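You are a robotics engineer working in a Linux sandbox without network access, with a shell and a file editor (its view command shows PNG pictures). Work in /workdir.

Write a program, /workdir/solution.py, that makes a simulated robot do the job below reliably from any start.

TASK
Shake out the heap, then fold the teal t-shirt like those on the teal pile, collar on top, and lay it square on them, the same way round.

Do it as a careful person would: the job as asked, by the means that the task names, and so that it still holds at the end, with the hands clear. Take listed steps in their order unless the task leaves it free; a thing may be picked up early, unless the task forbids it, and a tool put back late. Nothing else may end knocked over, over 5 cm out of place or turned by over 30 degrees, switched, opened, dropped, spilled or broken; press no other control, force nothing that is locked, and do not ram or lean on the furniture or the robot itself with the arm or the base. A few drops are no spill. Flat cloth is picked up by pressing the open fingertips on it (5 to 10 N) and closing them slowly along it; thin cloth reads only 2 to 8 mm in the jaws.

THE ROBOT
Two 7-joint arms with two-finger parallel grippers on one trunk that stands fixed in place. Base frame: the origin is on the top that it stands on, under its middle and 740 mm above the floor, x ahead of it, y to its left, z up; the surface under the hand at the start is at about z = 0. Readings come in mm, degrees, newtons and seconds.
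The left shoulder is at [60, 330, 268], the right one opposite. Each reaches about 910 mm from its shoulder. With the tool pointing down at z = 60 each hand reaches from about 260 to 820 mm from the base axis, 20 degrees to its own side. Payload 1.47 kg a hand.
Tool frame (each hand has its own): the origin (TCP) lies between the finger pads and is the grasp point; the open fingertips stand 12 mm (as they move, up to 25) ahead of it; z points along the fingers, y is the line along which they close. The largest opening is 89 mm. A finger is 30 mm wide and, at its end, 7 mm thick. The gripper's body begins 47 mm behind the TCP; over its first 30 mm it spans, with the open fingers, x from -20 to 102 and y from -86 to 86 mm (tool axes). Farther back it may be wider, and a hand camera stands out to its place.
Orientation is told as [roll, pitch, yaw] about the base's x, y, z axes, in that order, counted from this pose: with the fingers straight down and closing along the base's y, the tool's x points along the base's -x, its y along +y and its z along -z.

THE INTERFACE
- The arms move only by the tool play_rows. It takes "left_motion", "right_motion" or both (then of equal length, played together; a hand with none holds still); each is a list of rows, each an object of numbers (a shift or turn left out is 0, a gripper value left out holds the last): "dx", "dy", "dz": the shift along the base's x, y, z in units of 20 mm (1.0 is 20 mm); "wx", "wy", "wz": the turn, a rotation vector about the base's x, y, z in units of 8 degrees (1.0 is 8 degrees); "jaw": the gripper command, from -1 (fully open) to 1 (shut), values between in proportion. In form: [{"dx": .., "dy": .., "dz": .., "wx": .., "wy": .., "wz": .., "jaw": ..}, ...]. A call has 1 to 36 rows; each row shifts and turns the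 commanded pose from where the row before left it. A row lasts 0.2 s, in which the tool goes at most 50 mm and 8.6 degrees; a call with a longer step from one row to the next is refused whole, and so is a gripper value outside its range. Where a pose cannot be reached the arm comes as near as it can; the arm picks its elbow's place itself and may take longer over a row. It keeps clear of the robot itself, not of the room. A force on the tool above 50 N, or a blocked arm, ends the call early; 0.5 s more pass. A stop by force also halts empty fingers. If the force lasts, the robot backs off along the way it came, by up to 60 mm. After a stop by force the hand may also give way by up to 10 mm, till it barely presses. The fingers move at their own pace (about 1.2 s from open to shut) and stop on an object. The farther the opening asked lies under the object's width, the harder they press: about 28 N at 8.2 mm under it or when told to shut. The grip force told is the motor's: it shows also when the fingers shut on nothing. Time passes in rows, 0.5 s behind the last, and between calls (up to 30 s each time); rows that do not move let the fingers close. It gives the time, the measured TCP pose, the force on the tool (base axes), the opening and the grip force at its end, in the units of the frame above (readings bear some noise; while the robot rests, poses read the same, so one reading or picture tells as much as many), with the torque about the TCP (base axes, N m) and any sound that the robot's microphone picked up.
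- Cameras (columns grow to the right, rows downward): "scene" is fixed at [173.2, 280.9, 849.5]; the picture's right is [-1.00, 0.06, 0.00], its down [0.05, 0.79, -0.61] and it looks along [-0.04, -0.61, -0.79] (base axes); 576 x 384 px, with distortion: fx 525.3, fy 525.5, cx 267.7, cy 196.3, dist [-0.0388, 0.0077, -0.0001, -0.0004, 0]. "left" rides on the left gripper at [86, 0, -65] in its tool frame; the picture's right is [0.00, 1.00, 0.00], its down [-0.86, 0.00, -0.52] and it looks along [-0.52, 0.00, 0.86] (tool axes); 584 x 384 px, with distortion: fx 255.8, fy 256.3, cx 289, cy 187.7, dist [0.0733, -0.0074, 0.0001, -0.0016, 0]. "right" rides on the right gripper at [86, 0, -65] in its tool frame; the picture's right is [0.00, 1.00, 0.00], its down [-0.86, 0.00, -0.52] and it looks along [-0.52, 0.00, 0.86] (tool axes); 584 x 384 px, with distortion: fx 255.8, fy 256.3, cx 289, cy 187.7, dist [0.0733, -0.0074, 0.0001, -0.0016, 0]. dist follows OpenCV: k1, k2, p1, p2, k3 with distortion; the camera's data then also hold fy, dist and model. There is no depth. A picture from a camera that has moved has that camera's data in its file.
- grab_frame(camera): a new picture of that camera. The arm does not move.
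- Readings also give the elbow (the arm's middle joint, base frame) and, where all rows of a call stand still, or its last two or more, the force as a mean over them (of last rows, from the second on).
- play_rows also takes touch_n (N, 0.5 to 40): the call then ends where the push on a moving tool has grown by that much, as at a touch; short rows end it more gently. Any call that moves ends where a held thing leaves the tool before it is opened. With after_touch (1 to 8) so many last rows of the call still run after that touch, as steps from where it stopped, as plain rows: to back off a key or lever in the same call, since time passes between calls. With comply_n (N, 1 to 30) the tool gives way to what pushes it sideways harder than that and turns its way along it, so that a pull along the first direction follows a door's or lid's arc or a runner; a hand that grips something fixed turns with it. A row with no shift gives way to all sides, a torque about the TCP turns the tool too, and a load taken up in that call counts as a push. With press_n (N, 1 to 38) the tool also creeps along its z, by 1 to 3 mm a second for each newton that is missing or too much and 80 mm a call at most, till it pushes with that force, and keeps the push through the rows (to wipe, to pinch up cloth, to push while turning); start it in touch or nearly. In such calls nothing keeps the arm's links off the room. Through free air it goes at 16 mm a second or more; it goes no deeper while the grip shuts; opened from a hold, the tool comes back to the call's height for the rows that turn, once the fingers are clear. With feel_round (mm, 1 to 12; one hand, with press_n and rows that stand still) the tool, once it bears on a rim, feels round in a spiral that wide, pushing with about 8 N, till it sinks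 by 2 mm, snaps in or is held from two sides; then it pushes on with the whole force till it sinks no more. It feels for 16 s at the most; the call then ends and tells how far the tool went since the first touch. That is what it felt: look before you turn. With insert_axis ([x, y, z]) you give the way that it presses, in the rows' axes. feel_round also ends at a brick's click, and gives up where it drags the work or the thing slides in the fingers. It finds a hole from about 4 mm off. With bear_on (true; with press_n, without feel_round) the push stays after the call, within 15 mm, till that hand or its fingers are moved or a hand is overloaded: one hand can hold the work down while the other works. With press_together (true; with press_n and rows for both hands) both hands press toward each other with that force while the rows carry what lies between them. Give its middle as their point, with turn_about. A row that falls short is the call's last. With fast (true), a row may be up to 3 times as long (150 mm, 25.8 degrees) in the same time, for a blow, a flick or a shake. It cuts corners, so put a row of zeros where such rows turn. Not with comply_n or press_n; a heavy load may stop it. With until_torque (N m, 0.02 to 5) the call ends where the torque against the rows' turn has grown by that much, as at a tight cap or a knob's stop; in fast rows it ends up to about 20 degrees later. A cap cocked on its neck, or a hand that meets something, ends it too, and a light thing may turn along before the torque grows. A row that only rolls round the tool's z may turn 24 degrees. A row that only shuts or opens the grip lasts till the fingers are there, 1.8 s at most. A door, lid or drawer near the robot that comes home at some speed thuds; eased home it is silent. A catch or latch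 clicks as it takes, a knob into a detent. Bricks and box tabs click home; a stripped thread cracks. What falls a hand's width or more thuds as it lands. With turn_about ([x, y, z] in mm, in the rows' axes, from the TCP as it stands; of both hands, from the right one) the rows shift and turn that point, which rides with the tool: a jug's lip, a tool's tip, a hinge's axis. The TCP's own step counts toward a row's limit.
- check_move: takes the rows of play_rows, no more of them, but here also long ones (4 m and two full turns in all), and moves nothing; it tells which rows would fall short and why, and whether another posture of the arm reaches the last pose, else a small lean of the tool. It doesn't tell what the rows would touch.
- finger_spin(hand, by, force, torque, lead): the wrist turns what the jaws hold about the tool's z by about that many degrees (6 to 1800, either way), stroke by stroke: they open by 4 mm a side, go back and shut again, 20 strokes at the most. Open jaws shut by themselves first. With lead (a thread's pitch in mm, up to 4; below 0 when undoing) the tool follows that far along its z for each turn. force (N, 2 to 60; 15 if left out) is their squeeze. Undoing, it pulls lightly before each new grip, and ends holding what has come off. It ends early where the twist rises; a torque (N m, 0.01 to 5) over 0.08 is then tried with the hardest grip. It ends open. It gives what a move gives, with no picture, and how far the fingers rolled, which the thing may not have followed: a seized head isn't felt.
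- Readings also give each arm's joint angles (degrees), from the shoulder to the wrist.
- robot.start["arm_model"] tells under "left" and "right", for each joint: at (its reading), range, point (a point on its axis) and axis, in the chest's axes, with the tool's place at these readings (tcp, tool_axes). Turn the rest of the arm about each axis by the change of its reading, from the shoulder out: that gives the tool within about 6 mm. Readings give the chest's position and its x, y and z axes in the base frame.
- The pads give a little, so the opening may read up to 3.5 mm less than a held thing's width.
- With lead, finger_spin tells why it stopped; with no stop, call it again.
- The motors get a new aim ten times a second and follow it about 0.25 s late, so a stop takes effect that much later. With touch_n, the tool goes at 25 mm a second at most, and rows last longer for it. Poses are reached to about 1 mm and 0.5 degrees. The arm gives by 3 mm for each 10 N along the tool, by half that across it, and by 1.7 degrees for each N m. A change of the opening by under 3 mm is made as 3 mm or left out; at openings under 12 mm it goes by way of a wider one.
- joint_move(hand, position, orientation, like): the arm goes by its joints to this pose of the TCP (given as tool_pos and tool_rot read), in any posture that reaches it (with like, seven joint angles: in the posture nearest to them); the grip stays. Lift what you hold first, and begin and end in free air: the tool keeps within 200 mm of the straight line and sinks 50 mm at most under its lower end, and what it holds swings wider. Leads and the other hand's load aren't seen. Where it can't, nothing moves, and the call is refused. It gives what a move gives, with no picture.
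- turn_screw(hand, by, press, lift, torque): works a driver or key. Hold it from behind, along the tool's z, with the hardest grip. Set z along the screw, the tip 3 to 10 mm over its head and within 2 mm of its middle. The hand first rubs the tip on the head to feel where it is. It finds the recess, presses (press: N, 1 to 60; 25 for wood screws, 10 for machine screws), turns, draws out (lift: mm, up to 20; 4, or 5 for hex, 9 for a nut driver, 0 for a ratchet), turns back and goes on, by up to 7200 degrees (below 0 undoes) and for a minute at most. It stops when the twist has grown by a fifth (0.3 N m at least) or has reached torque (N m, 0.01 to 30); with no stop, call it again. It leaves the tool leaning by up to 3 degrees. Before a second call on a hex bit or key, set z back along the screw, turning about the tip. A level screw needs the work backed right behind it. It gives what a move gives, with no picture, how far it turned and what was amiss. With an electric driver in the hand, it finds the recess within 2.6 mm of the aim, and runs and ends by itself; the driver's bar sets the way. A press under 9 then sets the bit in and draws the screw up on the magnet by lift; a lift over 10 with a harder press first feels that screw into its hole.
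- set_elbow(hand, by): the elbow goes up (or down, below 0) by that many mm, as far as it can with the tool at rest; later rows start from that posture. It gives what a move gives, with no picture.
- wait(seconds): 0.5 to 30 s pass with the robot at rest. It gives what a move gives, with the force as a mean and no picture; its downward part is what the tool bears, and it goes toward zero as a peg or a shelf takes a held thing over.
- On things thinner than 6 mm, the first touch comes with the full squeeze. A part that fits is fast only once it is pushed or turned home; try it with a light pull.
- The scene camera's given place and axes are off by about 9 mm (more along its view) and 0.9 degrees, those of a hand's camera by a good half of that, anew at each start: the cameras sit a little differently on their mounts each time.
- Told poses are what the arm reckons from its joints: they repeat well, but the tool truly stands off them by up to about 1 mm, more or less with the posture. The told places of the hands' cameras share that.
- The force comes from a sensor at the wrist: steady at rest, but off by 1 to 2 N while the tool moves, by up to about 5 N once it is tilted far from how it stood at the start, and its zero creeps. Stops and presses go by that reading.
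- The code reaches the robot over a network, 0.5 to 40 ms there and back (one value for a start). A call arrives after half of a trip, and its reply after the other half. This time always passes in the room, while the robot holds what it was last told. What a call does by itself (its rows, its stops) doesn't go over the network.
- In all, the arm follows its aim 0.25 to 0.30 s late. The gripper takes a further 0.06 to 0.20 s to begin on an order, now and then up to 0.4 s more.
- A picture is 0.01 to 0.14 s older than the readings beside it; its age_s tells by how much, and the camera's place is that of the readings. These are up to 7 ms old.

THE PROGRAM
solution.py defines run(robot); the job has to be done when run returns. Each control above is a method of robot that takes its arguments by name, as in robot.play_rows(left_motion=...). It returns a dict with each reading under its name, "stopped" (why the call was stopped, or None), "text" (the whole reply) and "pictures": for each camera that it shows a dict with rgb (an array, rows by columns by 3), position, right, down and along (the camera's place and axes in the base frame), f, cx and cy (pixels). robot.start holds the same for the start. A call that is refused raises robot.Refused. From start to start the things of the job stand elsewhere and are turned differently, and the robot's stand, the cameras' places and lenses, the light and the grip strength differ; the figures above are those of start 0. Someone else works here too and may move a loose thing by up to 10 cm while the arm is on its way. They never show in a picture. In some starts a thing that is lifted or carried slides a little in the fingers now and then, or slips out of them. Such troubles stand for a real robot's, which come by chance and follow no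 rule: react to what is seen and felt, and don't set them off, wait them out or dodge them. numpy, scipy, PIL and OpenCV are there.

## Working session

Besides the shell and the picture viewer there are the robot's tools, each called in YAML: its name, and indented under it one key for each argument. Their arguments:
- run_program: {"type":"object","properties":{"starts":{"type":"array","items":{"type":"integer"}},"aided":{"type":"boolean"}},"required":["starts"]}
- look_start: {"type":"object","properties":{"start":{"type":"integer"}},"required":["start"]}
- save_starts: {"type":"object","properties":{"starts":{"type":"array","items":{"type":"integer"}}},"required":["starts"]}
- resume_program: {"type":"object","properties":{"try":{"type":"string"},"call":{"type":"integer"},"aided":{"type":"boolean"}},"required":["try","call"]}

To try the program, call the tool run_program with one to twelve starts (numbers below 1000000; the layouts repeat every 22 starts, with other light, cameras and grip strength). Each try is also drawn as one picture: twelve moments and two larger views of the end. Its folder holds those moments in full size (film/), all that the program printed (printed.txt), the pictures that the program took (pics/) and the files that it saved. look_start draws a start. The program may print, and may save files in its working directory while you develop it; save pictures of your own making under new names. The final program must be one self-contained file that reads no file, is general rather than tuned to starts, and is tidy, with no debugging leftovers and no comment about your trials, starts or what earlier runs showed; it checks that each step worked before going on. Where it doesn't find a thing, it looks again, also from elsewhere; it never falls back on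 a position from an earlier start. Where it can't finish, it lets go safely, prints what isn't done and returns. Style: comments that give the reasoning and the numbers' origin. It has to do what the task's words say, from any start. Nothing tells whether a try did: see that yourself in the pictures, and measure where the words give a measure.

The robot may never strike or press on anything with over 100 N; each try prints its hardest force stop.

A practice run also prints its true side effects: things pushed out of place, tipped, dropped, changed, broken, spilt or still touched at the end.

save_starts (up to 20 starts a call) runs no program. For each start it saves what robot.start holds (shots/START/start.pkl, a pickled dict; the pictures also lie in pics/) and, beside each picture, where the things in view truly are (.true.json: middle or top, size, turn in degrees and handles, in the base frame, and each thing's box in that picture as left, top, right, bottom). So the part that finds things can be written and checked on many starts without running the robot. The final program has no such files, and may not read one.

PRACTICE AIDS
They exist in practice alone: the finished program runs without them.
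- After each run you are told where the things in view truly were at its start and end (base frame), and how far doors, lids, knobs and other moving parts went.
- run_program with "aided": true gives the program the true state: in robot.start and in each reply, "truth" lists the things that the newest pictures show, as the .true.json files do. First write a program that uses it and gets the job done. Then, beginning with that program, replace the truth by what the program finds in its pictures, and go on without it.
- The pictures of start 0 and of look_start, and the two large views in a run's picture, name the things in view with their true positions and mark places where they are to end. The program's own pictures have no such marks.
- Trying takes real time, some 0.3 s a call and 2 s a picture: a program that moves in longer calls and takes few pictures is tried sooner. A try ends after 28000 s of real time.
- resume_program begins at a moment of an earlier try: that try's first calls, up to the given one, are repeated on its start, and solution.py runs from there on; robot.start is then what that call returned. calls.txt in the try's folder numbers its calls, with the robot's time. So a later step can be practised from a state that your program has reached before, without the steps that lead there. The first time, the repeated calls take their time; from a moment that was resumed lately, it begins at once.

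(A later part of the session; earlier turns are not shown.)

View /workdir/pics/d.png

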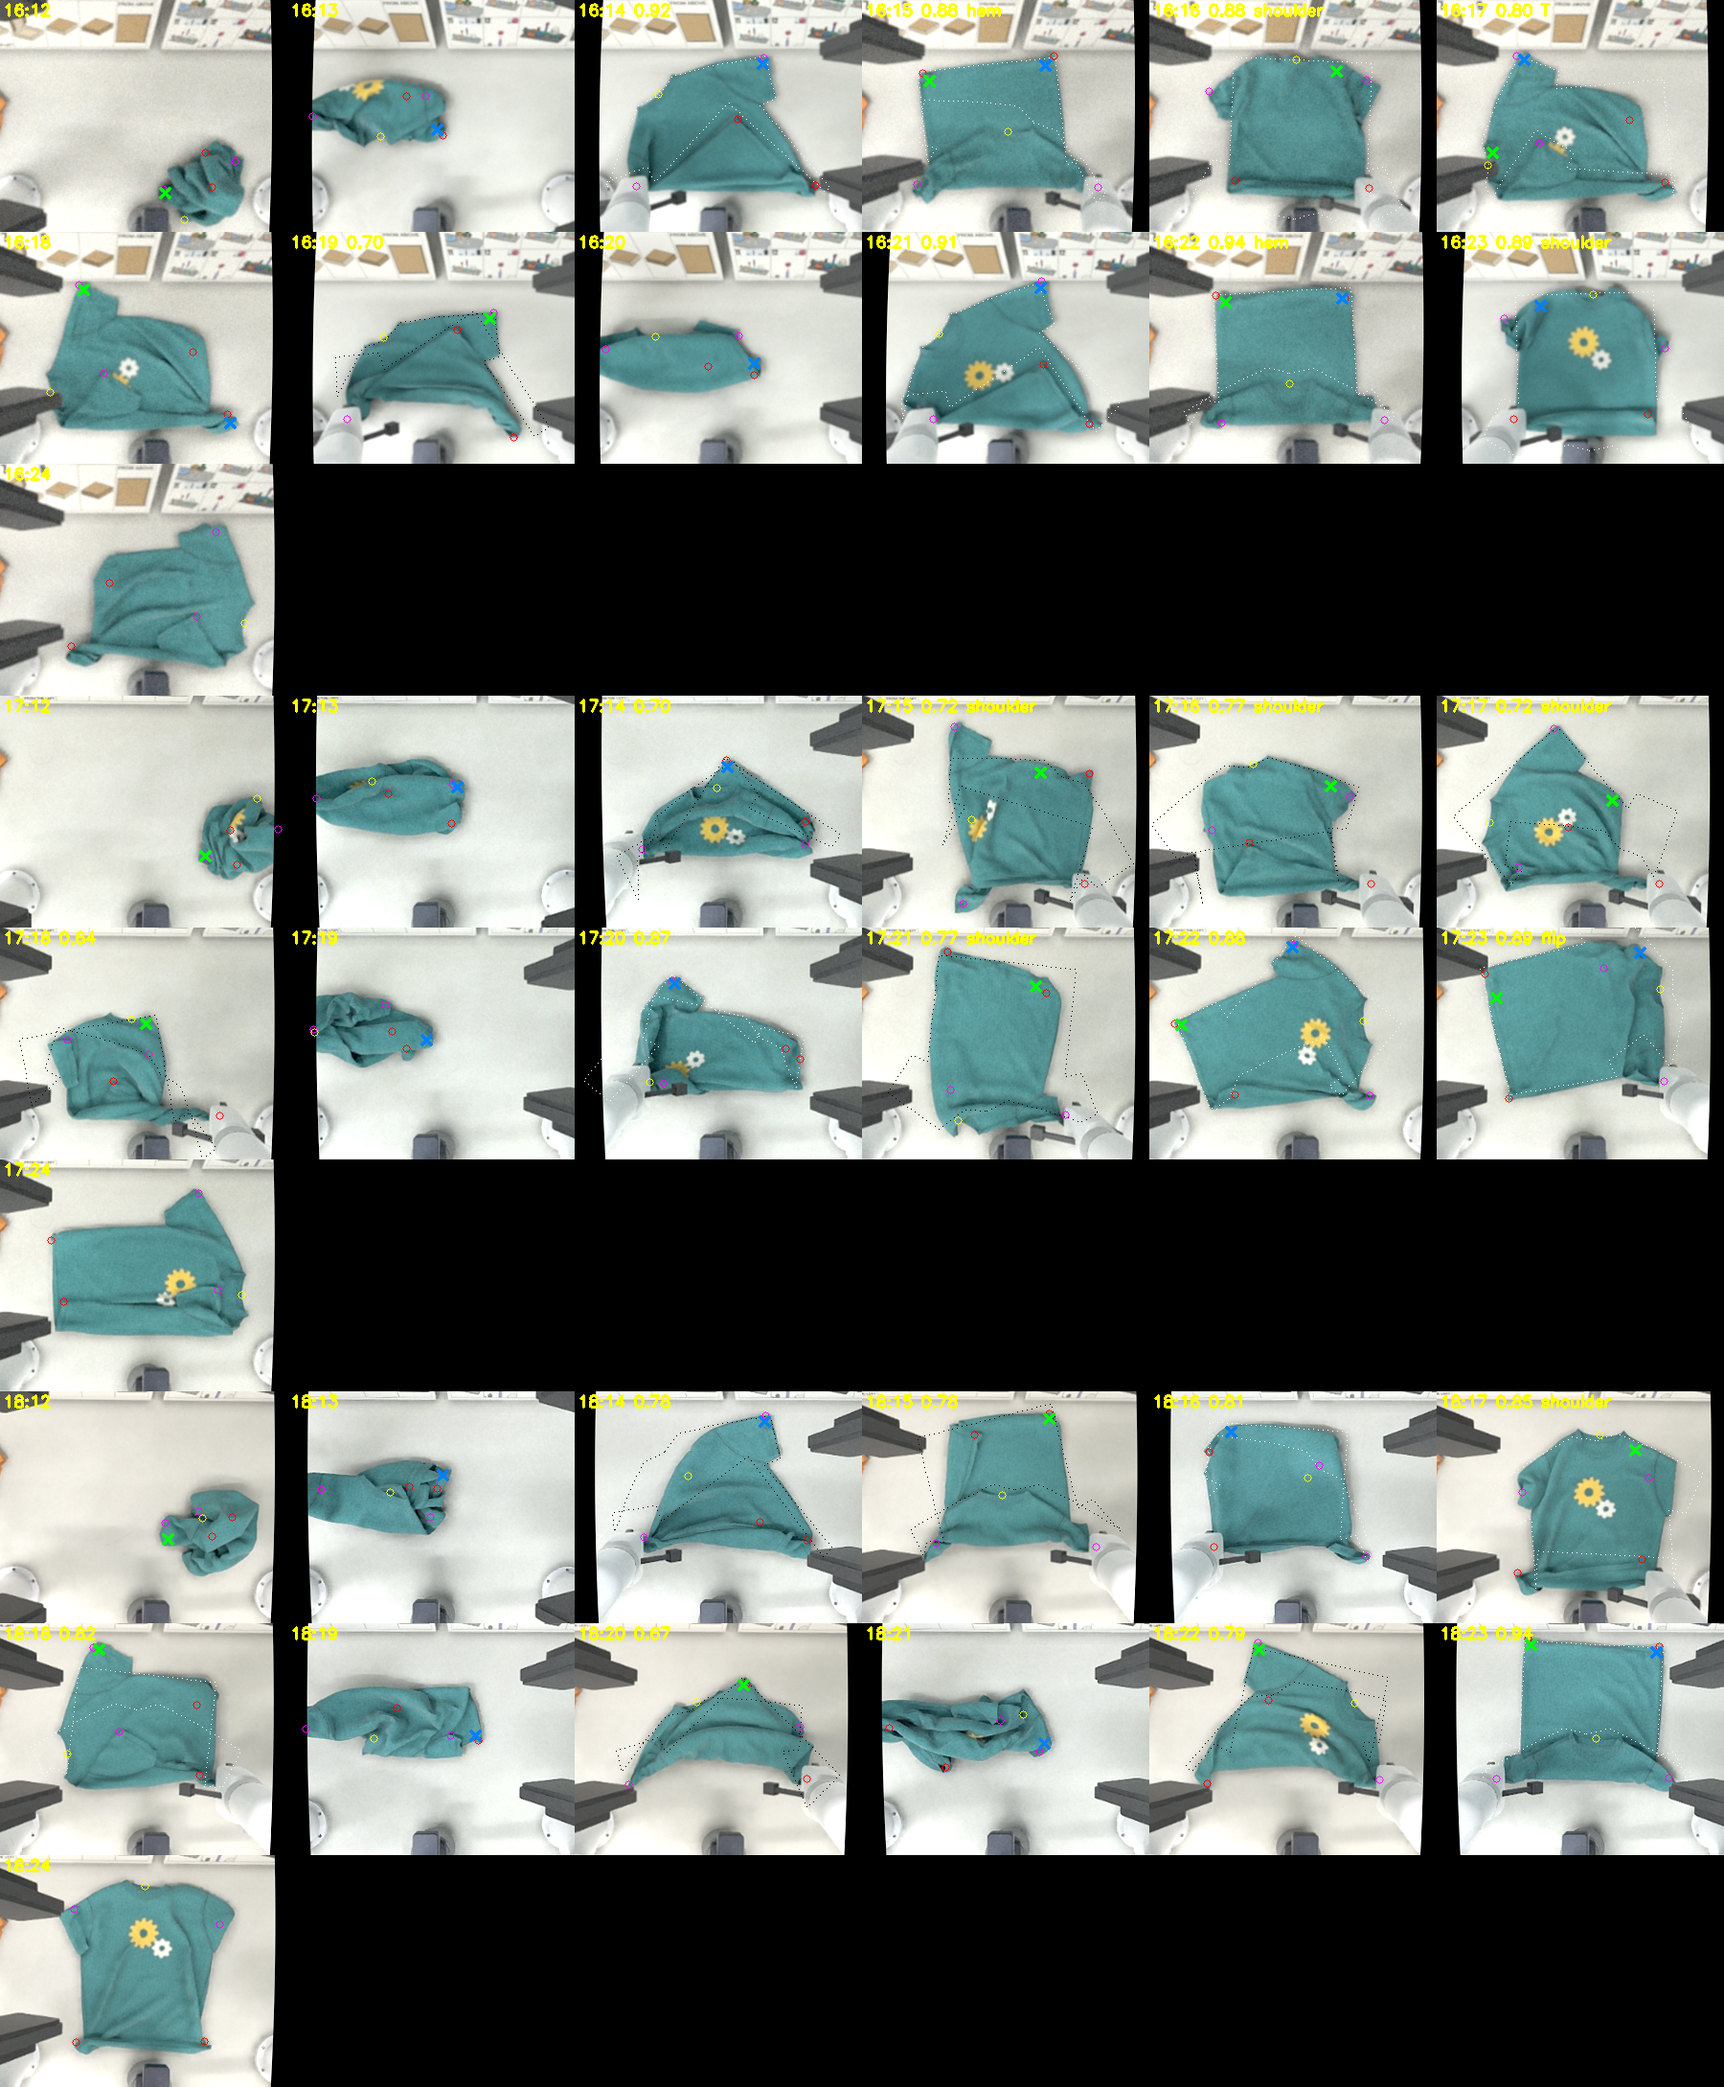

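View /workdir/pics/a.png

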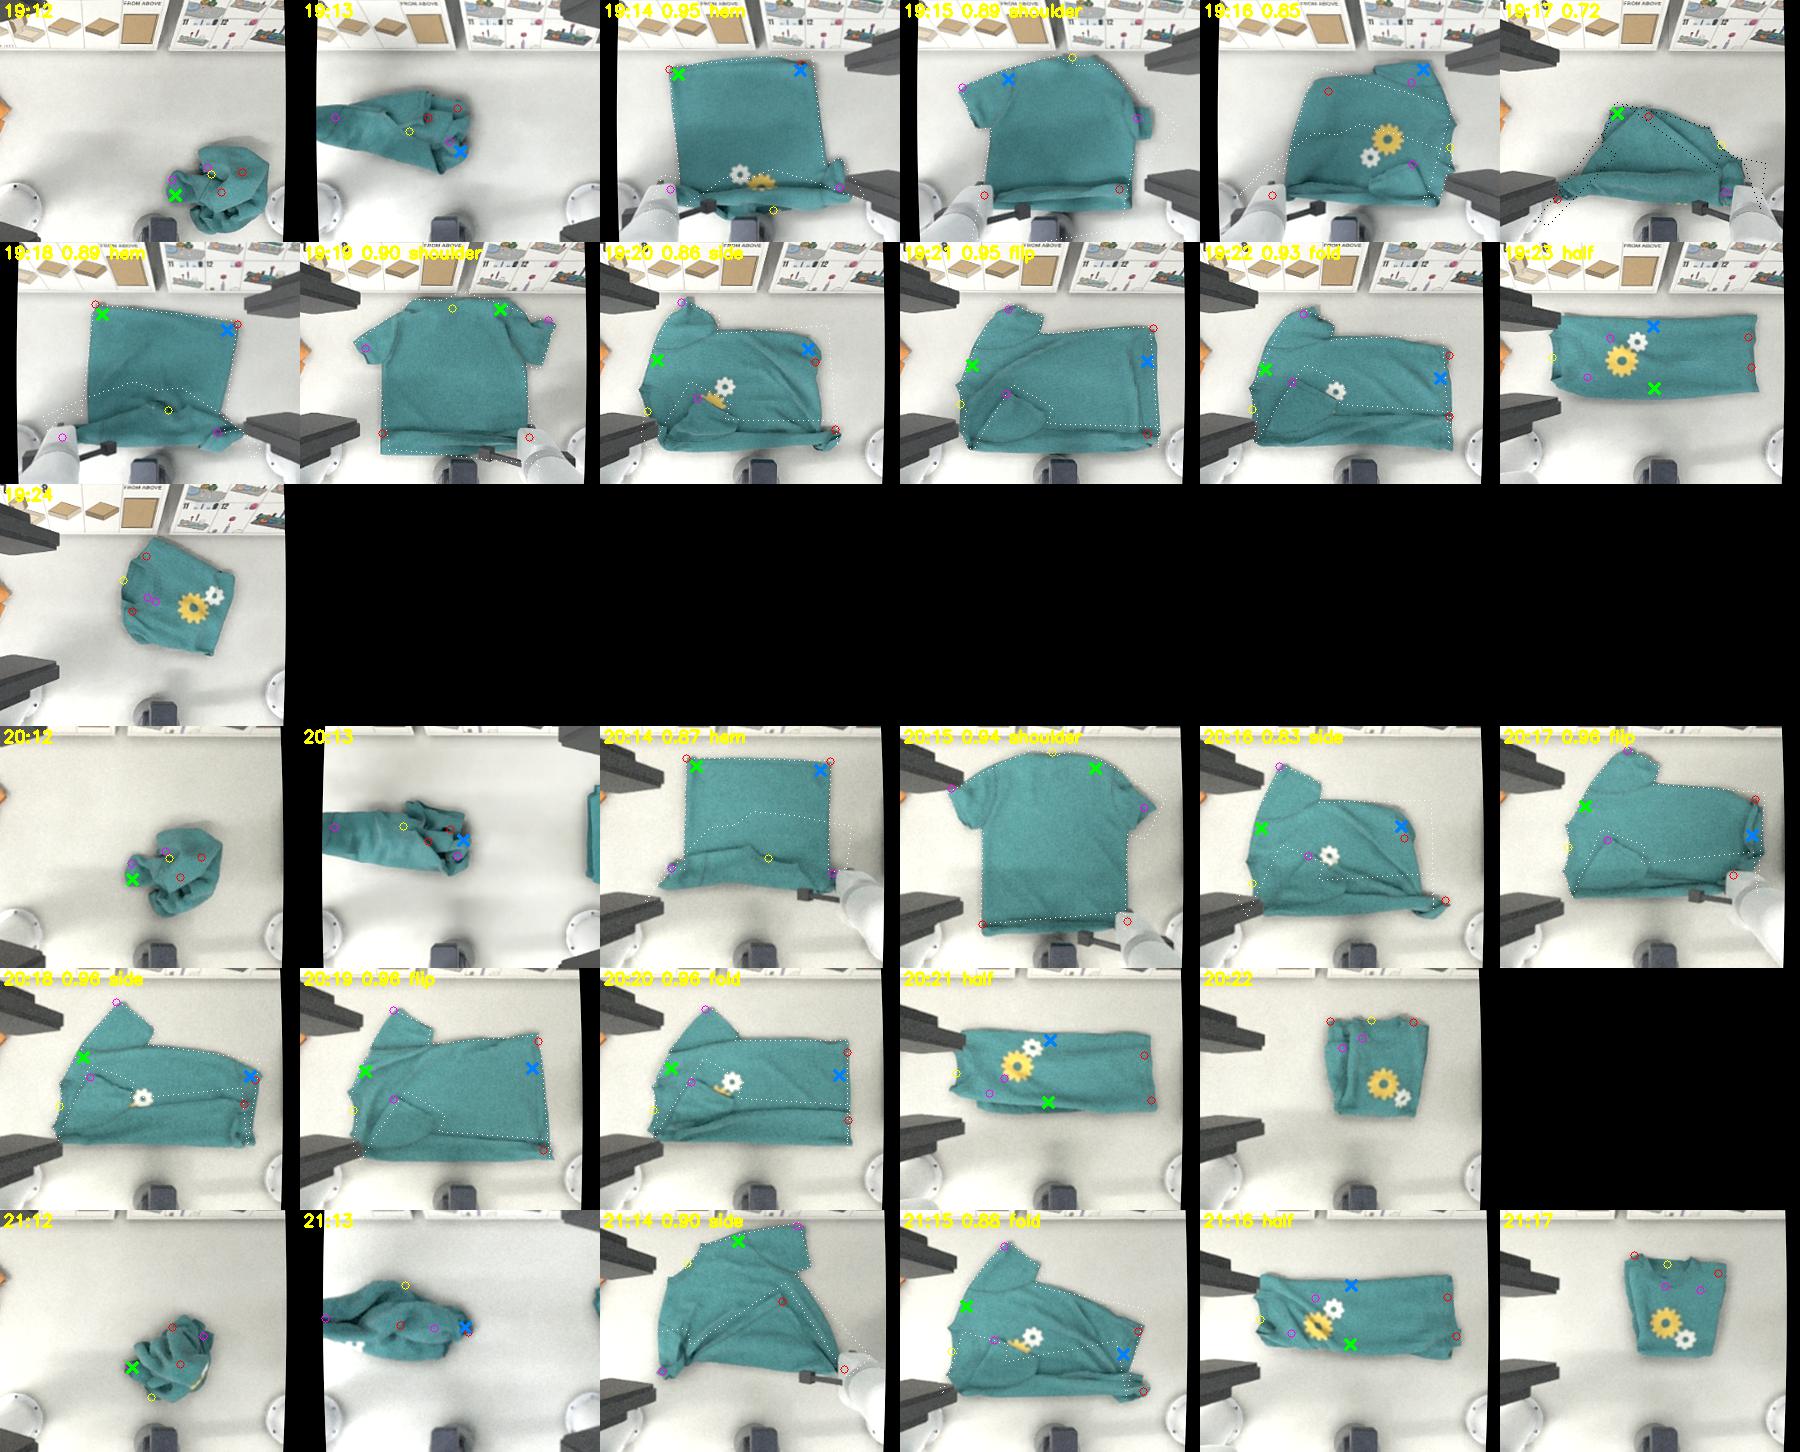

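```bash
cd /workdir; ls; ls dev runs; wc -l dev/*.py; cat dev/e_job.py
```

```text
dev
old
pics
runs
shots
solution.py
start0
dev:
__pycache__
a_base.py
after.sh
b_view.py
c_shape.py
d_cell.py
dbg.py
e_job.py
elbow.py
gaps.py
mock.py
orth.py
sheetv.py
show.py
slab.py
story.py
t_cal.py
t_fit.py
t_mock.py
t_mock2.py
vis.py

runs:
002_start1
004_start2
005_start9
006_start9
007_start5
007_start6
007_start9
008_start3
008_start6
008_start7
009_start0
009_start11
009_start14
009_start15
009_start16
009_start2
009_start21
009_start3
009_start5
009_start7
009_start8
009_start9
010_start0
010_start16
010_start2
010_start3
010_start5
010_start9
011_start2
012_start0
012_start16
012_start21
012_start3
012_start7
012_start9
013_start0
013_start10
013_start12
013_start14
013_start16
013_start2
013_start3
013_start5
013_start7
013_start9
014_start14
015_start9
016_start14
017_start14
018_start14
019_start14
020_start14
021_start14
022_start14
023_start14
024_start0
024_start1
024_start10
024_start11
024_start14
024_start2
024_start3
024_start4
024_start5
024_start6
024_start7
024_start9
025_start0
025_start12
025_start13
025_start15
025_start16
025_start17
025_start18
025_start19
025_start20
025_start21
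025_start5
025_start8
  276 dev/a_base.py
  138 dev/b_view.py
  295 dev/c_shape.py
  194 dev/d_cell.py
   39 dev/dbg.py
  507 dev/e_job.py
   14 dev/elbow.py
   10 dev/gaps.py
   28 dev/mock.py
   31 dev/orth.py
   20 dev/sheetv.py
   11 dev/show.py
    5 dev/slab.py
   36 dev/story.py
   41 dev/t_cal.py
   23 dev/t_fit.py
   21 dev/t_mock.py
    5 dev/t_mock2.py
   43 dev/vis.py
 1737 total
from d_cell import *

HANG_Z = 535.0
GEAR = np.array([0.0, 162.0])
HALF_V = 240.0
STRIP, PACKET = np.array([463.0, 184.0]), np.array([232.0, 205.0])
HEM_HOLD, SHOULDER_HOLD = np.array([150.0, LENGTH - 20]), np.array([125.0, 52.0])
FOLD_HOLDS = np.array([[105, 40], [91, LENGTH - 20]])
ROUNDS = 12
LENIENT = 1.7

Laid = collections.namedtuple("Laid", "ends pleats expected span")


def corner_grip(corner):
    tip, outward, _ = corner
    return Grip(tip - 15 * outward, heading(outward) + 90, 40, 50)


class Job(Cell):
    def __init__(self, robot):
        super().__init__(robot)
        self.matcher = Matcher()
        self.towel_home = None
        self.laid = self.sides_folded = None
        self.face_up = False
        self.guesses = 0
        self.rounds = 0

    # ---- the towel
    def find_towel(self, near):
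        """The towel's middle, looked for from above that place first."""
        for y in (near[1], 0, 350):
            self.withdraw({"left": looking_down([280, np.clip(y, 170, 400), 530], 90), "right": ready("right")})
            found = patches(orange(self.look("left").plan(25.0)) & (MAP_X < self.far + 15) & (MAP_X > 60), 5000)
            if found:
                return places(found[0]).mean(0)
        raise Trouble("the towel isn't seen")

    def move_towel(self, source, goal):
        """Carries the towel without turning it; says whether the fingers had got hold of it."""
        arms, grasp = self.arms, Pose(at(source, 36), 90)
        arms.go({"left": [grasp.but(z=200), grasp.but(z=90), grasp]}, {"left": OPEN})
        arms.fingers({"left": 0})
        caught = arms.gap("left") > 1.2
        if caught:
            ends = [grasp.but(p=at(p - [30, 0], 130)) for p in (source, goal)]
            if not arms.move({"left": ends + [grasp.but(p=at(goal, 70)), grasp.but(p=at(goal, 42))]}):
                note("towel move ended early")
        arms.fingers({"left": OPEN})
        return caught

    def clear_towel(self):
        parking, place, carried = np.array([self.far - 130, 460]), (0, 0), False
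        for _ in range(5):
            place = self.find_towel(place)
            note("towel", place)
            if place[1] > 400:
                return
            if not carried:
                self.towel_home = place
            carried |= self.move_towel(place, parking)
            place = parking
        raise Trouble("the towel is still in the way")

    def return_towel(self):
        place = (0, 460)
        for _ in range(5):
            place = self.find_towel(place)
            note("towel", place, self.towel_home)
            if norm(place - self.towel_home) < 28:
                return
            self.move_towel(place, self.towel_home)
            place = self.towel_home
        raise Trouble("the towel isn't back in its place")

    # ---- hanging and laying
    def shake(self):
        self.arms.play({h: [{"dz": -4}, {"dz": 4}] * 3 + [{}] for h in self.held}, fast=True)
        self.check_grips()

    def trail_path(self, hand, pose):
        s, x = SIDE[hand], min(300, self.far - 170)
        return [pose.back(60), Pose([x, 0.5 * pose.p[1], 330], 90 * s, (0, -10 * s)), Pose([x, -60 * s, 660], 90 * s, (0, -50 * s))]

    def trail(self):
        """Shakes the shirt by one hand and draws it out along the table."""
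        arms, (hand,) = self.arms, self.held
        s, x = SIDE[hand], min(300, self.far - 170)
        note("trail", hand)
        self.laid, self.face_up, self.guesses = None, False, 0
        self.withdraw({OTHER[hand]: aside(OTHER[hand])})
        arms.go({hand: self.trail_path(hand, arms.pose[hand])})
        self.shake()
        arms.go({hand: [Pose([x, -200 * s, 600], 90 * s, (0, -50 * s)), Pose([x, 60 * s, 440], 90 * s, (0, -35 * s)),
                        Pose([x, 310 * s, 150], 90 * s, (0, -15 * s))]})
        self.check_grips()

    def centre_y(self):
        return float(np.clip(self.pile.corners()[:, 1].max() + 250, 0, 25))

    def span(self):
        return norm(self.arms.pose["left"].p - self.arms.pose["right"].p)

    def hang_paths(self, poses):
        a, b = (poses[h].p[:2] for h in HANDS)
        span = max(norm(a - b), 245)
        paths = {h: [poses[h].back(70)] for h in HANDS}
        for s, z in ((0.25, 210), (0.65, 360), (1, HANG_Z)):
            middle = (1 - s) * (a + b) / 2 + s * np.array([self.far - 45, self.centre_y()])
            half = ((1 - s) * norm(a - b) + s * span) / 2 * way(90 + (1 - s) * wrap(heading(a - b) - 90))
            for h in HANDS:
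                paths[h].append(poses[h].toward(Pose(poses[h].p, 90 * SIDE[h]), s).but(p=at(middle + SIDE[h] * half, z)))
        return paths

    def hang(self):
        """Lifts the shirt by both hands, draws it taut and shakes it."""
        arms = self.arms
        arms.go(self.hang_paths(arms.pose))
        self.check_grips()
        apart = (610 - self.span()) / 2
        slack = arms.move({h: arms.pose[h].but(by=[0, SIDE[h] * apart, 0]) for h in HANDS}, step=5, touch_n=1.5)
        self.check_grips()
        if slack:
            raise Trouble("the shirt doesn't come taut")
        arms.go({h: arms.pose[h].but(by=[0, -SIDE[h] * 7, 0]) for h in HANDS})
        self.shake()

    def abreast(self, x, z, lean_x=0.0, widest=400.0):
        """Both hands on a line across the table, as far apart as they are, each leaning clear of its own column."""
        poses = {}
        for h in HANDS:
            xy = np.array([x, np.clip(self.centre_y() + SIDE[h] * self.span() / 2, -widest, widest)])
            lean = np.clip((250 - norm(xy - self.arms.foot[h])) / 4.5, 0, np.clip((self.span() - 250) / 4.5, 0, 25))
            poses[h] = Pose(at(xy, z), 90 * SIDE[h], (lean_x, SIDE[h] * lean))
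        return poses

    def lay(self, points=None):
        """Lays the hanging shirt down toward the robot; points are the shirt points that the hands should hold."""
        arms, span, start = self.arms, self.span(), self.far - 5
        expected, depth = None, 450 if span < 330 else 350
        if points and abs(span - norm(points["left"] - points["right"])) < 45:
            expected = fold_through(points["left"], points["right"])
            whole, body = (Lie(*expected, 0, 0, 0).beyond(part)[:, 0].max() for part in (SHIRT, BODY))
            depth = np.clip(start - 95, min(body + 30, whole), whole)
        for nearest in (90, 105, 130, 170, 220):
            end = max(nearest, start - depth - 5)
            pleats = max(0, depth + 5 - (start - end))
            marks = [self.abreast(start, depth + 25), self.abreast(end + 120, pleats + 160, widest=245),
                     self.abreast(end, pleats + 48, widest=200), self.abreast(end, 42, widest=200)]
            paths = {h: [mark[h] for mark in marks] for h in HANDS}
            if arms.can({h: p + [p[-1].back(35)] for h, p in paths.items()}):
                break
        else:
            raise Trouble("no room to lay the shirt down")
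        note("lay", span, float(depth), float(end), float(pleats), expected is not None)
        arms.go(paths, step=36)
        self.check_grips()
        ends = [np.array([end - pleats - 12, self.centre_y() + SIDE[h] * span / 2]) for h in HANDS]
        self.laid = Laid(ends, MAP_X < end + 35 if pleats > 30 else None, expected, span)
        self.face_up = not self.face_up

    def lay_lengthwise(self, points):
        """Lays the shirt down by one side. If the hands' distance belies the points, the hem's hand keeps its hold."""
        self.lay(points)
        self.let_go(HANDS if self.laid.expected else [min(HANDS, key=lambda h: points[h][1])])

    def look_down(self, level=5.0):
        hand = OTHER[self.held[0]] if self.held else "left"
        self.withdraw({hand: overhead(hand)} if self.held else {"left": overhead("left"), "right": ready("right")})
        return self.sight(hand, level, self.laid and self.laid.pleats)

    def put_down(self):
        """Lowers whatever the hands hold and lets go of it."""
        arms = self.arms
        low = {h: arms.pose[h].but(z=70) for h in self.held if arms.pose[h].p[2] > 140 and arms.gap(h) > 1.2}
        for pose in low.values():
            pose.p[0] = np.clip(pose.p[0], 240, self.far - 130)
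            pose.p[1] = np.clip(pose.p[1], -200, 260)
            pose.lean *= 0
        if low and arms.can(low):
            arms.move(low)
        self.laid = None
        self.let_go(HANDS)
        self.withdraw({h: ready(h) for h in HANDS})

    # ---- opening out
    def take_pair(self, grips):
        """Pinches with the free hand or with both, so that both hold the shirt; gives the hand of each grip, or None."""
        orders = [[OTHER[self.held[0]]]] if len(grips) == 1 else [HANDS, HANDS[::-1]]
        for hands in orders:
            order = dict(zip(hands, grips))
            xy = {h: order[h].xy if h in order else self.arms.pose[h].p[:2] for h in HANDS}
            turn = wrap(heading(xy["left"] - xy["right"]) - 90)
            if abs(turn) > 105 or norm(xy["left"] - xy["right"]) < 215:
                continue
            if len(order) == 2 and self.held:
                keeper = self.held[0]
                self.let_go([keeper])
                self.withdraw({keeper: ready(keeper)})
            poses = self.plan_pinch(order, {h: 90 * SIDE[h] + turn for h in order}, self.hang_paths)
            if poses:
                self.pinch(poses, order)
                return hands
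        return None

    def judge_face(self, sight, lie):
        """The print tells which face is up; where pleats or the flap may hide it, the count of turns has to."""
        place = lie.place(GEAR)[0]
        if lie.beyond(GEAR)[0, 0] > 0 and np.sum(norm(sight.print_ - place) < 65) * CELL ** 2 > 1600:
            self.face_up = True
        elif sight.printed < 200 and lie.covered(GEAR)[0] < 10 and read(sight.sure, place)[0] > 35:
            self.face_up = False

    def fold_grips(self, sight, lie, side):
        """The grips on the line where a side is to be folded under, or None unless the outline bears both out."""
        top, hem = (lie.spot(sight, uv) for uv in FOLD_HOLDS * [side, 1])
        if not (top and hem and hem.sure):
            return None
        from_neck = (FOLD_HOLDS[0] - NECK) @ [top.outward, top.down]
        neck = sight.peak(top.xy - from_neck, -top.down)
        if neck is None and not top.sure:
            return None
        xy = top.xy if neck is None else neck + from_neck
        if abs(norm(xy - hem.xy) - norm(FOLD_HOLDS[1] - FOLD_HOLDS[0])) > 35:
            return None
        return [Grip(p, heading(xy - hem.xy) + 90, 0) for p in (xy, hem.xy)]

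    def take_side(self, sight, lie):
        """Takes the shirt by the hem and the shoulder of one side, to fold the sides under or to lay it more open."""
        far_side = max((1, -1), key=lambda s: lie.beyond([s * 100, 240])[0, 0])
        lengthwise = lie.direction(np.array([far_side * 150, 240]), [far_side, 0])[0] > 0.75
        grips = lengthwise and self.fold_grips(sight, lie, far_side)
        hands = grips and self.take_pair(grips)
        if hands:
            note("hold", "fold" if self.face_up else "flip")
            self.hang()
            (self.fold_sides if self.face_up else self.lay_lengthwise)(dict(zip(hands, FOLD_HOLDS)))
            return True
        kept = lie.crease()[HANDS.index(self.held[0])] if self.held else None
        for side in (far_side, -far_side):
            by_hem = kept is not None and norm(kept - HEM_HOLD * [side, 1]) < 90
            if not by_hem and not (lengthwise and side == far_side):
                continue
            points = [SHOULDER_HOLD] if by_hem else [SHOULDER_HOLD, HEM_HOLD]
            spots = [lie.spot(sight, uv * [side, 1]) for uv in points]
            if all(spot and (spot.sure or self.laid.expected) for spot in spots):
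                hands = self.take_pair([Grip(spot.xy, heading(spot.outward), 40) for spot in spots])
                if hands:
                    note("hold", "side", points, kept)
                    self.hang()
                    self.lay_lengthwise({hands[0]: SHOULDER_HOLD, OTHER[hands[0]]: HEM_HOLD})
                    return True
        return False

    def take_hem(self, sight, lie):
        """Takes a shirt that was laid down by its sleeves by both hem corners; the hand at the surer one keeps it."""
        spots = [lie.spot(sight, HEM_HOLD * [side, 1]) for side in (1, -1)]
        if not (all(spots) and any(spot.sure and spot.down[0] > 0.8 for spot in spots)):
            return False
        hands = self.take_pair([Grip(spot.xy, heading(spot.down), 40) for spot in spots])
        if hands:
            note("hold", "hem")
            self.hang()
            self.lay()
            sure = {h: spot.sure for h, spot in zip(hands, spots)}
            self.let_go([min(HANDS, key=lambda h: 2 * sure[h] - self.arms.gap(h))])
        return bool(hands)

    def take_shoulder(self, sight):
        """With the shirt laid down by its hem and one corner still held, takes the shoulder of that side."""
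        (keeper,), cloth = self.held, places(sight.mask)
        yoke = cloth[cloth[:, 0] > cloth[:, 0].max() - 120]
        y = (yoke[:, 1].mean() + self.arms.pose[keeper].p[1]) / 2 + 30 * SIDE[keeper]
        column = cloth[np.abs(cloth[:, 1] - y) < 6, 0]
        if not len(column) or not self.take_pair([Grip(sight.drawn_in(np.array([column.max() - 25, y]), 17), 90, 40)]):
            return False
        note("hold", "shoulder")
        self.face_up = sight.printed > 800
        self.hang()
        self.lay_lengthwise({keeper: HEM_HOLD, OTHER[keeper]: SHOULDER_HOLD})
        return True

    def take_strip(self, sight, points):
        """Takes a strip that isn't neat by its far fold and lays it open again."""
        strip = Folded(sight.mask, sight.print_, 90)
        corners = [strip.point(*(strip.size / 2 - [32, 20]) * [SIDE[h], -1]) for h in HANDS]
        if abs(strip.size[0] - STRIP[0]) > 60 or not self.take_pair([Grip(sight.drawn_in(xy, 17), 0, 20) for xy in corners]):
            return False
        note("hold", "strip")
        self.face_up = sight.printed > 800
        self.hang()
        self.lay_lengthwise({h: uv - [15, 0] for h, uv in points.items()})
        return True

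    def take_corners(self, sight):
        """Takes the shirt by corners of its outline, whichever part of it they may be."""
        arms, corners, was_laid = self.arms, sight.corners(), self.laid is not None
        middle = places(sight.mask).mean(0)

        def ranked(reach):
            return sorted(corners, key=lambda c: -reach(c[0]) - 70 * min(c[2], 1.2))

        self.guesses += 1
        tangled = was_laid and sight.area < 66000
        if self.held and self.guesses <= 4 and not tangled:
            keeper = self.held[0]
            best = ranked(lambda xy: xy[0] if was_laid else norm(xy - arms.pose[keeper].p[:2]))
            note("corners", [(np.round(c[0]).tolist(), round(c[2], 2)) for c in best])
            for corner in best[:2]:
                if self.take_pair([corner_grip(corner)]):
                    self.hang()
                    self.lay()
                    fresh = OTHER[keeper]
                    self.let_go([keeper if was_laid or arms.gap(fresh) < max(5.2, arms.gap(keeper) - 1) else fresh])
                    return
        if self.held:
            self.put_down()
        best = ranked(lambda xy: xy[0])
        if self.guesses <= 4 and not tangled:
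            partners = [c for c in best[1:] if c[2] > 0.55 and norm(c[0] - best[0][0]) > (260 if was_laid else 380)]
            for partner in partners[:2]:
                hands = self.take_pair([corner_grip(best[0]), corner_grip(partner)])
                if hands:
                    self.hang()
                    self.lay()
                    self.let_go(hands[1:])
                    return
        for corner in (best if was_laid else ranked(lambda xy: norm(xy - middle)))[:6]:
            for hand in HANDS if corner[0][1] > -220 else HANDS[::-1]:
                grips = {hand: corner_grip(corner)}
                self.withdraw({OTHER[hand]: aside(OTHER[hand])})
                poses = self.plan_pinch(grips, {hand: 90 * SIDE[hand]}, lambda p: {hand: self.trail_path(hand, p[hand])[:2]})
                if poses:
                    self.pinch(poses, grips)
                    return self.trail()
        raise Trouble("no corner of the shirt is in reach")

    def open_out(self, sight):
        laid, points, self.sides_folded = self.laid, self.sides_folded, None
        lie = self.matcher.fit(sight, *laid.ends, laid.expected) if laid else None
        note("lie", sight, lie)
        if points and self.take_strip(sight, points):
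            return
        if laid and self.held and laid.span < 330 and sight.area > 85000 and self.take_shoulder(sight):
            return
        if lie and lie.match > 0.78:
            self.judge_face(sight, lie)
            if self.take_side(sight, lie) or (laid.span > 385 and self.take_hem(sight, lie)):
                return
        self.take_corners(sight)

    # ---- folding
    def fold_sides(self, points):
        end, paths = min(393.0, self.far - 62), {}
        for hand in HANDS:
            wide = STRIP[1] - (11 if points[hand][1] < MIDDLE[1] else 2)
            marks = ((end - 18, 385), (end - wide, wide + 31), (end - wide + 50, wide - 24), (end - 23, 62, -20), (end, 38, -25))
            paths[hand] = [self.abreast(*mark)[hand] for mark in marks]
        self.arms.go(paths, step=26)
        self.check_grips()
        self.let_go(HANDS, 30)
        self.laid, self.sides_folded, self.guesses = None, points, 0

    def neat(self, sight, size, leeway):
        """The sight as a strip or packet of this size with the print in its place, or None."""
        if self.held or sight.printed < 1600:
            return None
        gear = np.array([size[0] / 2 - 148, 9])
        block = Folded(sight.mask, sight.print_, heading(gear[0] * (sight.print_.mean(0) - places(sight.mask).mean(0))))
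        faults = np.abs(np.r_[(block.size - size) / leeway, block.sticks_out / 14, (1 - block.filled) / 0.1, (block.gear - gear) / 22])
        if faults[0] < 4:
            note("block", block, np.round(faults * 100).astype(int))
        return block if faults.max() < LENIENT + max(0, self.rounds - 20) / 40 else None

    def tows(self, shirt, goal):
        """The ways to tow a packet from the table onto the pile with their costs, the best first."""
        wall = self.pile.corners()[:, 1].min() - 25
        found = [Tow(shirt, goal.moved(-13 * way(goal.heading + hitch)), hitch, leads)
                 for hitch in (-195, -180, -165, -105, -90, -75) for leads in itertools.product((0.2, 0.35, 0.55), repeat=2)]
        return sorted(((tow.cost(self.arms.foot["right"], self.far, wall), tow) for tow in found), key=lambda option: option[0])

    def fold_in_half(self, strip):
        self.sides_folded = None
        ahead, half = strip.gear[0] - (HALF_V - GEAR[1]), strip.size[1] / 2 - 20
        grips = {h: Grip(strip.point(ahead, SIDE[h] * half), strip.heading, 0, 50) for h in HANDS}
        y = max(-50, self.pile.corners()[:, 1].max() + 230)
        packets = [Block([min(330, self.far - 15 - np.abs(way(a)) @ [164, 102]), y], a, PACKET) for a in range(-15, 91, 15)
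                   if abs(a - strip.heading) < 150]
        packets.sort(key=lambda p: self.tows(p, self.pile)[0][0] + 0.1 * abs(p.heading - strip.heading))

        def paths(poses):
            turn = packet.heading - strip.heading
            marks = [(strip.point(ahead + a, 0), 0, z) for a, z in ((0, 45), (50, 140), (150, 250), (200, 295))]
            lay = [(packet.point(a - 106, 0), turn, z) for a, z in ((315, 295), (315, 255), (285, 225), (190, 212), (20, 62), (0, 40))]
            marks += [((1 - s) * marks[-1][0] + s * lay[0][0], s * turn, 295) for s in (0.2, 0.4, 0.6, 0.8)] + lay
            return {h: [poses[h].spun(poses[h].yaw + a).but(p=at(xy + SIDE[h] * half * way(strip.heading + a + 90), z))
                        for xy, a, z in marks] for h in HANDS}

        for packet in packets:
            poses = self.plan_pinch(grips, {h: 90 * SIDE[h] for h in HANDS}, paths)
            if poses:
                break
        else:
            raise Trouble("the arms can't make the half fold")
        note("hold", "half", packet)
        self.pinch(poses, grips)
        self.arms.go(paths(poses), step=26)
        self.check_grips()
        self.let_go(HANDS, 30)

    # ---- laying it on the pile
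    def tow_path(self, tow, pose, on_pile):
        end, foot, wall = tow.run[-1], self.arms.foot["right"], self.pile.corners()[:, 1].min() - 25
        heights = ([0, end], [88, 84]) if on_pile else ([0, 15, 130, end - 90, end], [45, 55, 128, 128, 76])
        path = []
        for run in np.linspace(0, end, 2 + int(end / 30)):
            x, y, now = (np.interp(run, tow.run, values) for values in (*tow.grips.T, tow.headings))
            lean = -(0 if on_pile else min(20, run / 4)) * way(now + tow.hitch)
            lean[1] = min(lean[1], np.degrees((y - wall - 110) / 269))
            inward, reach = unit(foot - [x, y]), norm(foot - [x, y])
            lean += max(0, min(30, np.degrees((235 - reach) / 269)) - lean @ inward) * inward
            path.append(Pose([x, y, np.interp(run, *heights)], pose.yaw + now - tow.headings[0], lean))
        return path + [path[-1].back(70)]

    def draw(self, tows, on_pile):
        """Draws the packet along the first of these ways that the arm can go; gives that way."""
        for tow in tows:
            grips = {"right": Grip(tow.grips[0], tow.headings[0] + 90 * round(tow.hitch / 90), 0, 60, on_pile * PILE_TOP)}
            poses = self.plan_pinch(grips, {"right": -150}, lambda p: {"right": self.tow_path(tow, p["right"], on_pile)})
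            if poses:
                note("hold", "tow", tow.hitch, tow.grips[::10].round().tolist(), tow.headings[::10].round())
                self.pinch(poses, grips)
                path = self.tow_path(tow, poses["right"], on_pile)
                self.arms.go({"right": path[:-1]}, step=20)
                self.check_grips()
                self.let_go(["right"], 40)
                self.arms.go({"right": [path[-1], path[-1].but(z=280)]})
                return tow
        raise Trouble("the arm can't draw the shirt onto the pile")

    def on_pile(self, guess, gear):
        """Where the packet and the pile's top shirt lie now."""
        plan = self.pile_view().plan(PILE_TOP + 12)
        note("scene", self.robot)
        seen = min(gears(plan), key=lambda xy: norm(xy - guess.point(*gear)), default=None)
        if seen is None:
            raise Trouble("the shirt's print doesn't show on the pile")
        mask = max(patches(shirts(plan), 20000), key=lambda m: read(m, seen)[0])
        return stacked(mask, guess.moved(seen - guess.point(*gear)), self.pile)

    def deliver(self, packet):
        self.withdraw({"left": aside("left")})
        self.find_pile()
        self.withdraw({"right": ready("right")})
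        options = self.tows(packet, self.pile)
        note("tows", [(round(c), t.hitch) for c, t in options[:5]])
        tow = self.draw([tow for _, tow in options[:24:3]], False)
        shirt = Block(self.pile.middle, self.pile.heading, packet.size)
        for _ in range(3):
            shirt, pile = self.on_pile(shirt, packet.gear)
            shift, turn = pile.local(shirt.middle), wrap(shirt.heading - pile.heading)
            error = (np.abs(shift) + shirt.size[::-1] / 2 * abs(way(turn)[1])).max()
            note("on pile", shirt, pile, shift, turn, error)
            if error < 16 or norm(shift) < 14:
                return
            hitch = wrap(heading(pile.middle - shirt.middle) - shirt.heading)
            goal = shirt.moved((pile.middle - shirt.middle) * max(0.1, 1 - 14 / norm(shift)))
            self.draw([Tow(shirt, goal, hitch)], True)

    def work(self):
        for self.rounds in range(ROUNDS):
            try:
                sight = self.look_down()
                if sight is None:
                    raise Trouble("the shirt isn't seen")
                packet, strip = self.neat(sight, PACKET, (12, 15)), self.neat(sight, STRIP, (20, 16))
                if packet or strip:
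                    note("lie", sight, None)
                if packet:
                    return self.deliver(packet)
                if strip:
                    self.fold_in_half(strip)
                else:
                    self.open_out(sight)
            except Trouble as why:
                note("trouble", why)
                self.put_down()
        raise Trouble("the shirt didn't come to lie folded on the pile")


def run(robot):
    job = Job(robot)
    note("job", job)
    try:
        job.survey()
        job.find_pile()
        job.clear_towel()
        job.work()
    except Trouble as why:
        print("Not done:", why)
        job.put_down()
        note("lie", job.look_down(), None)
    try:
        job.return_towel()
    except Trouble as why:
        print("Not done:", why)
```

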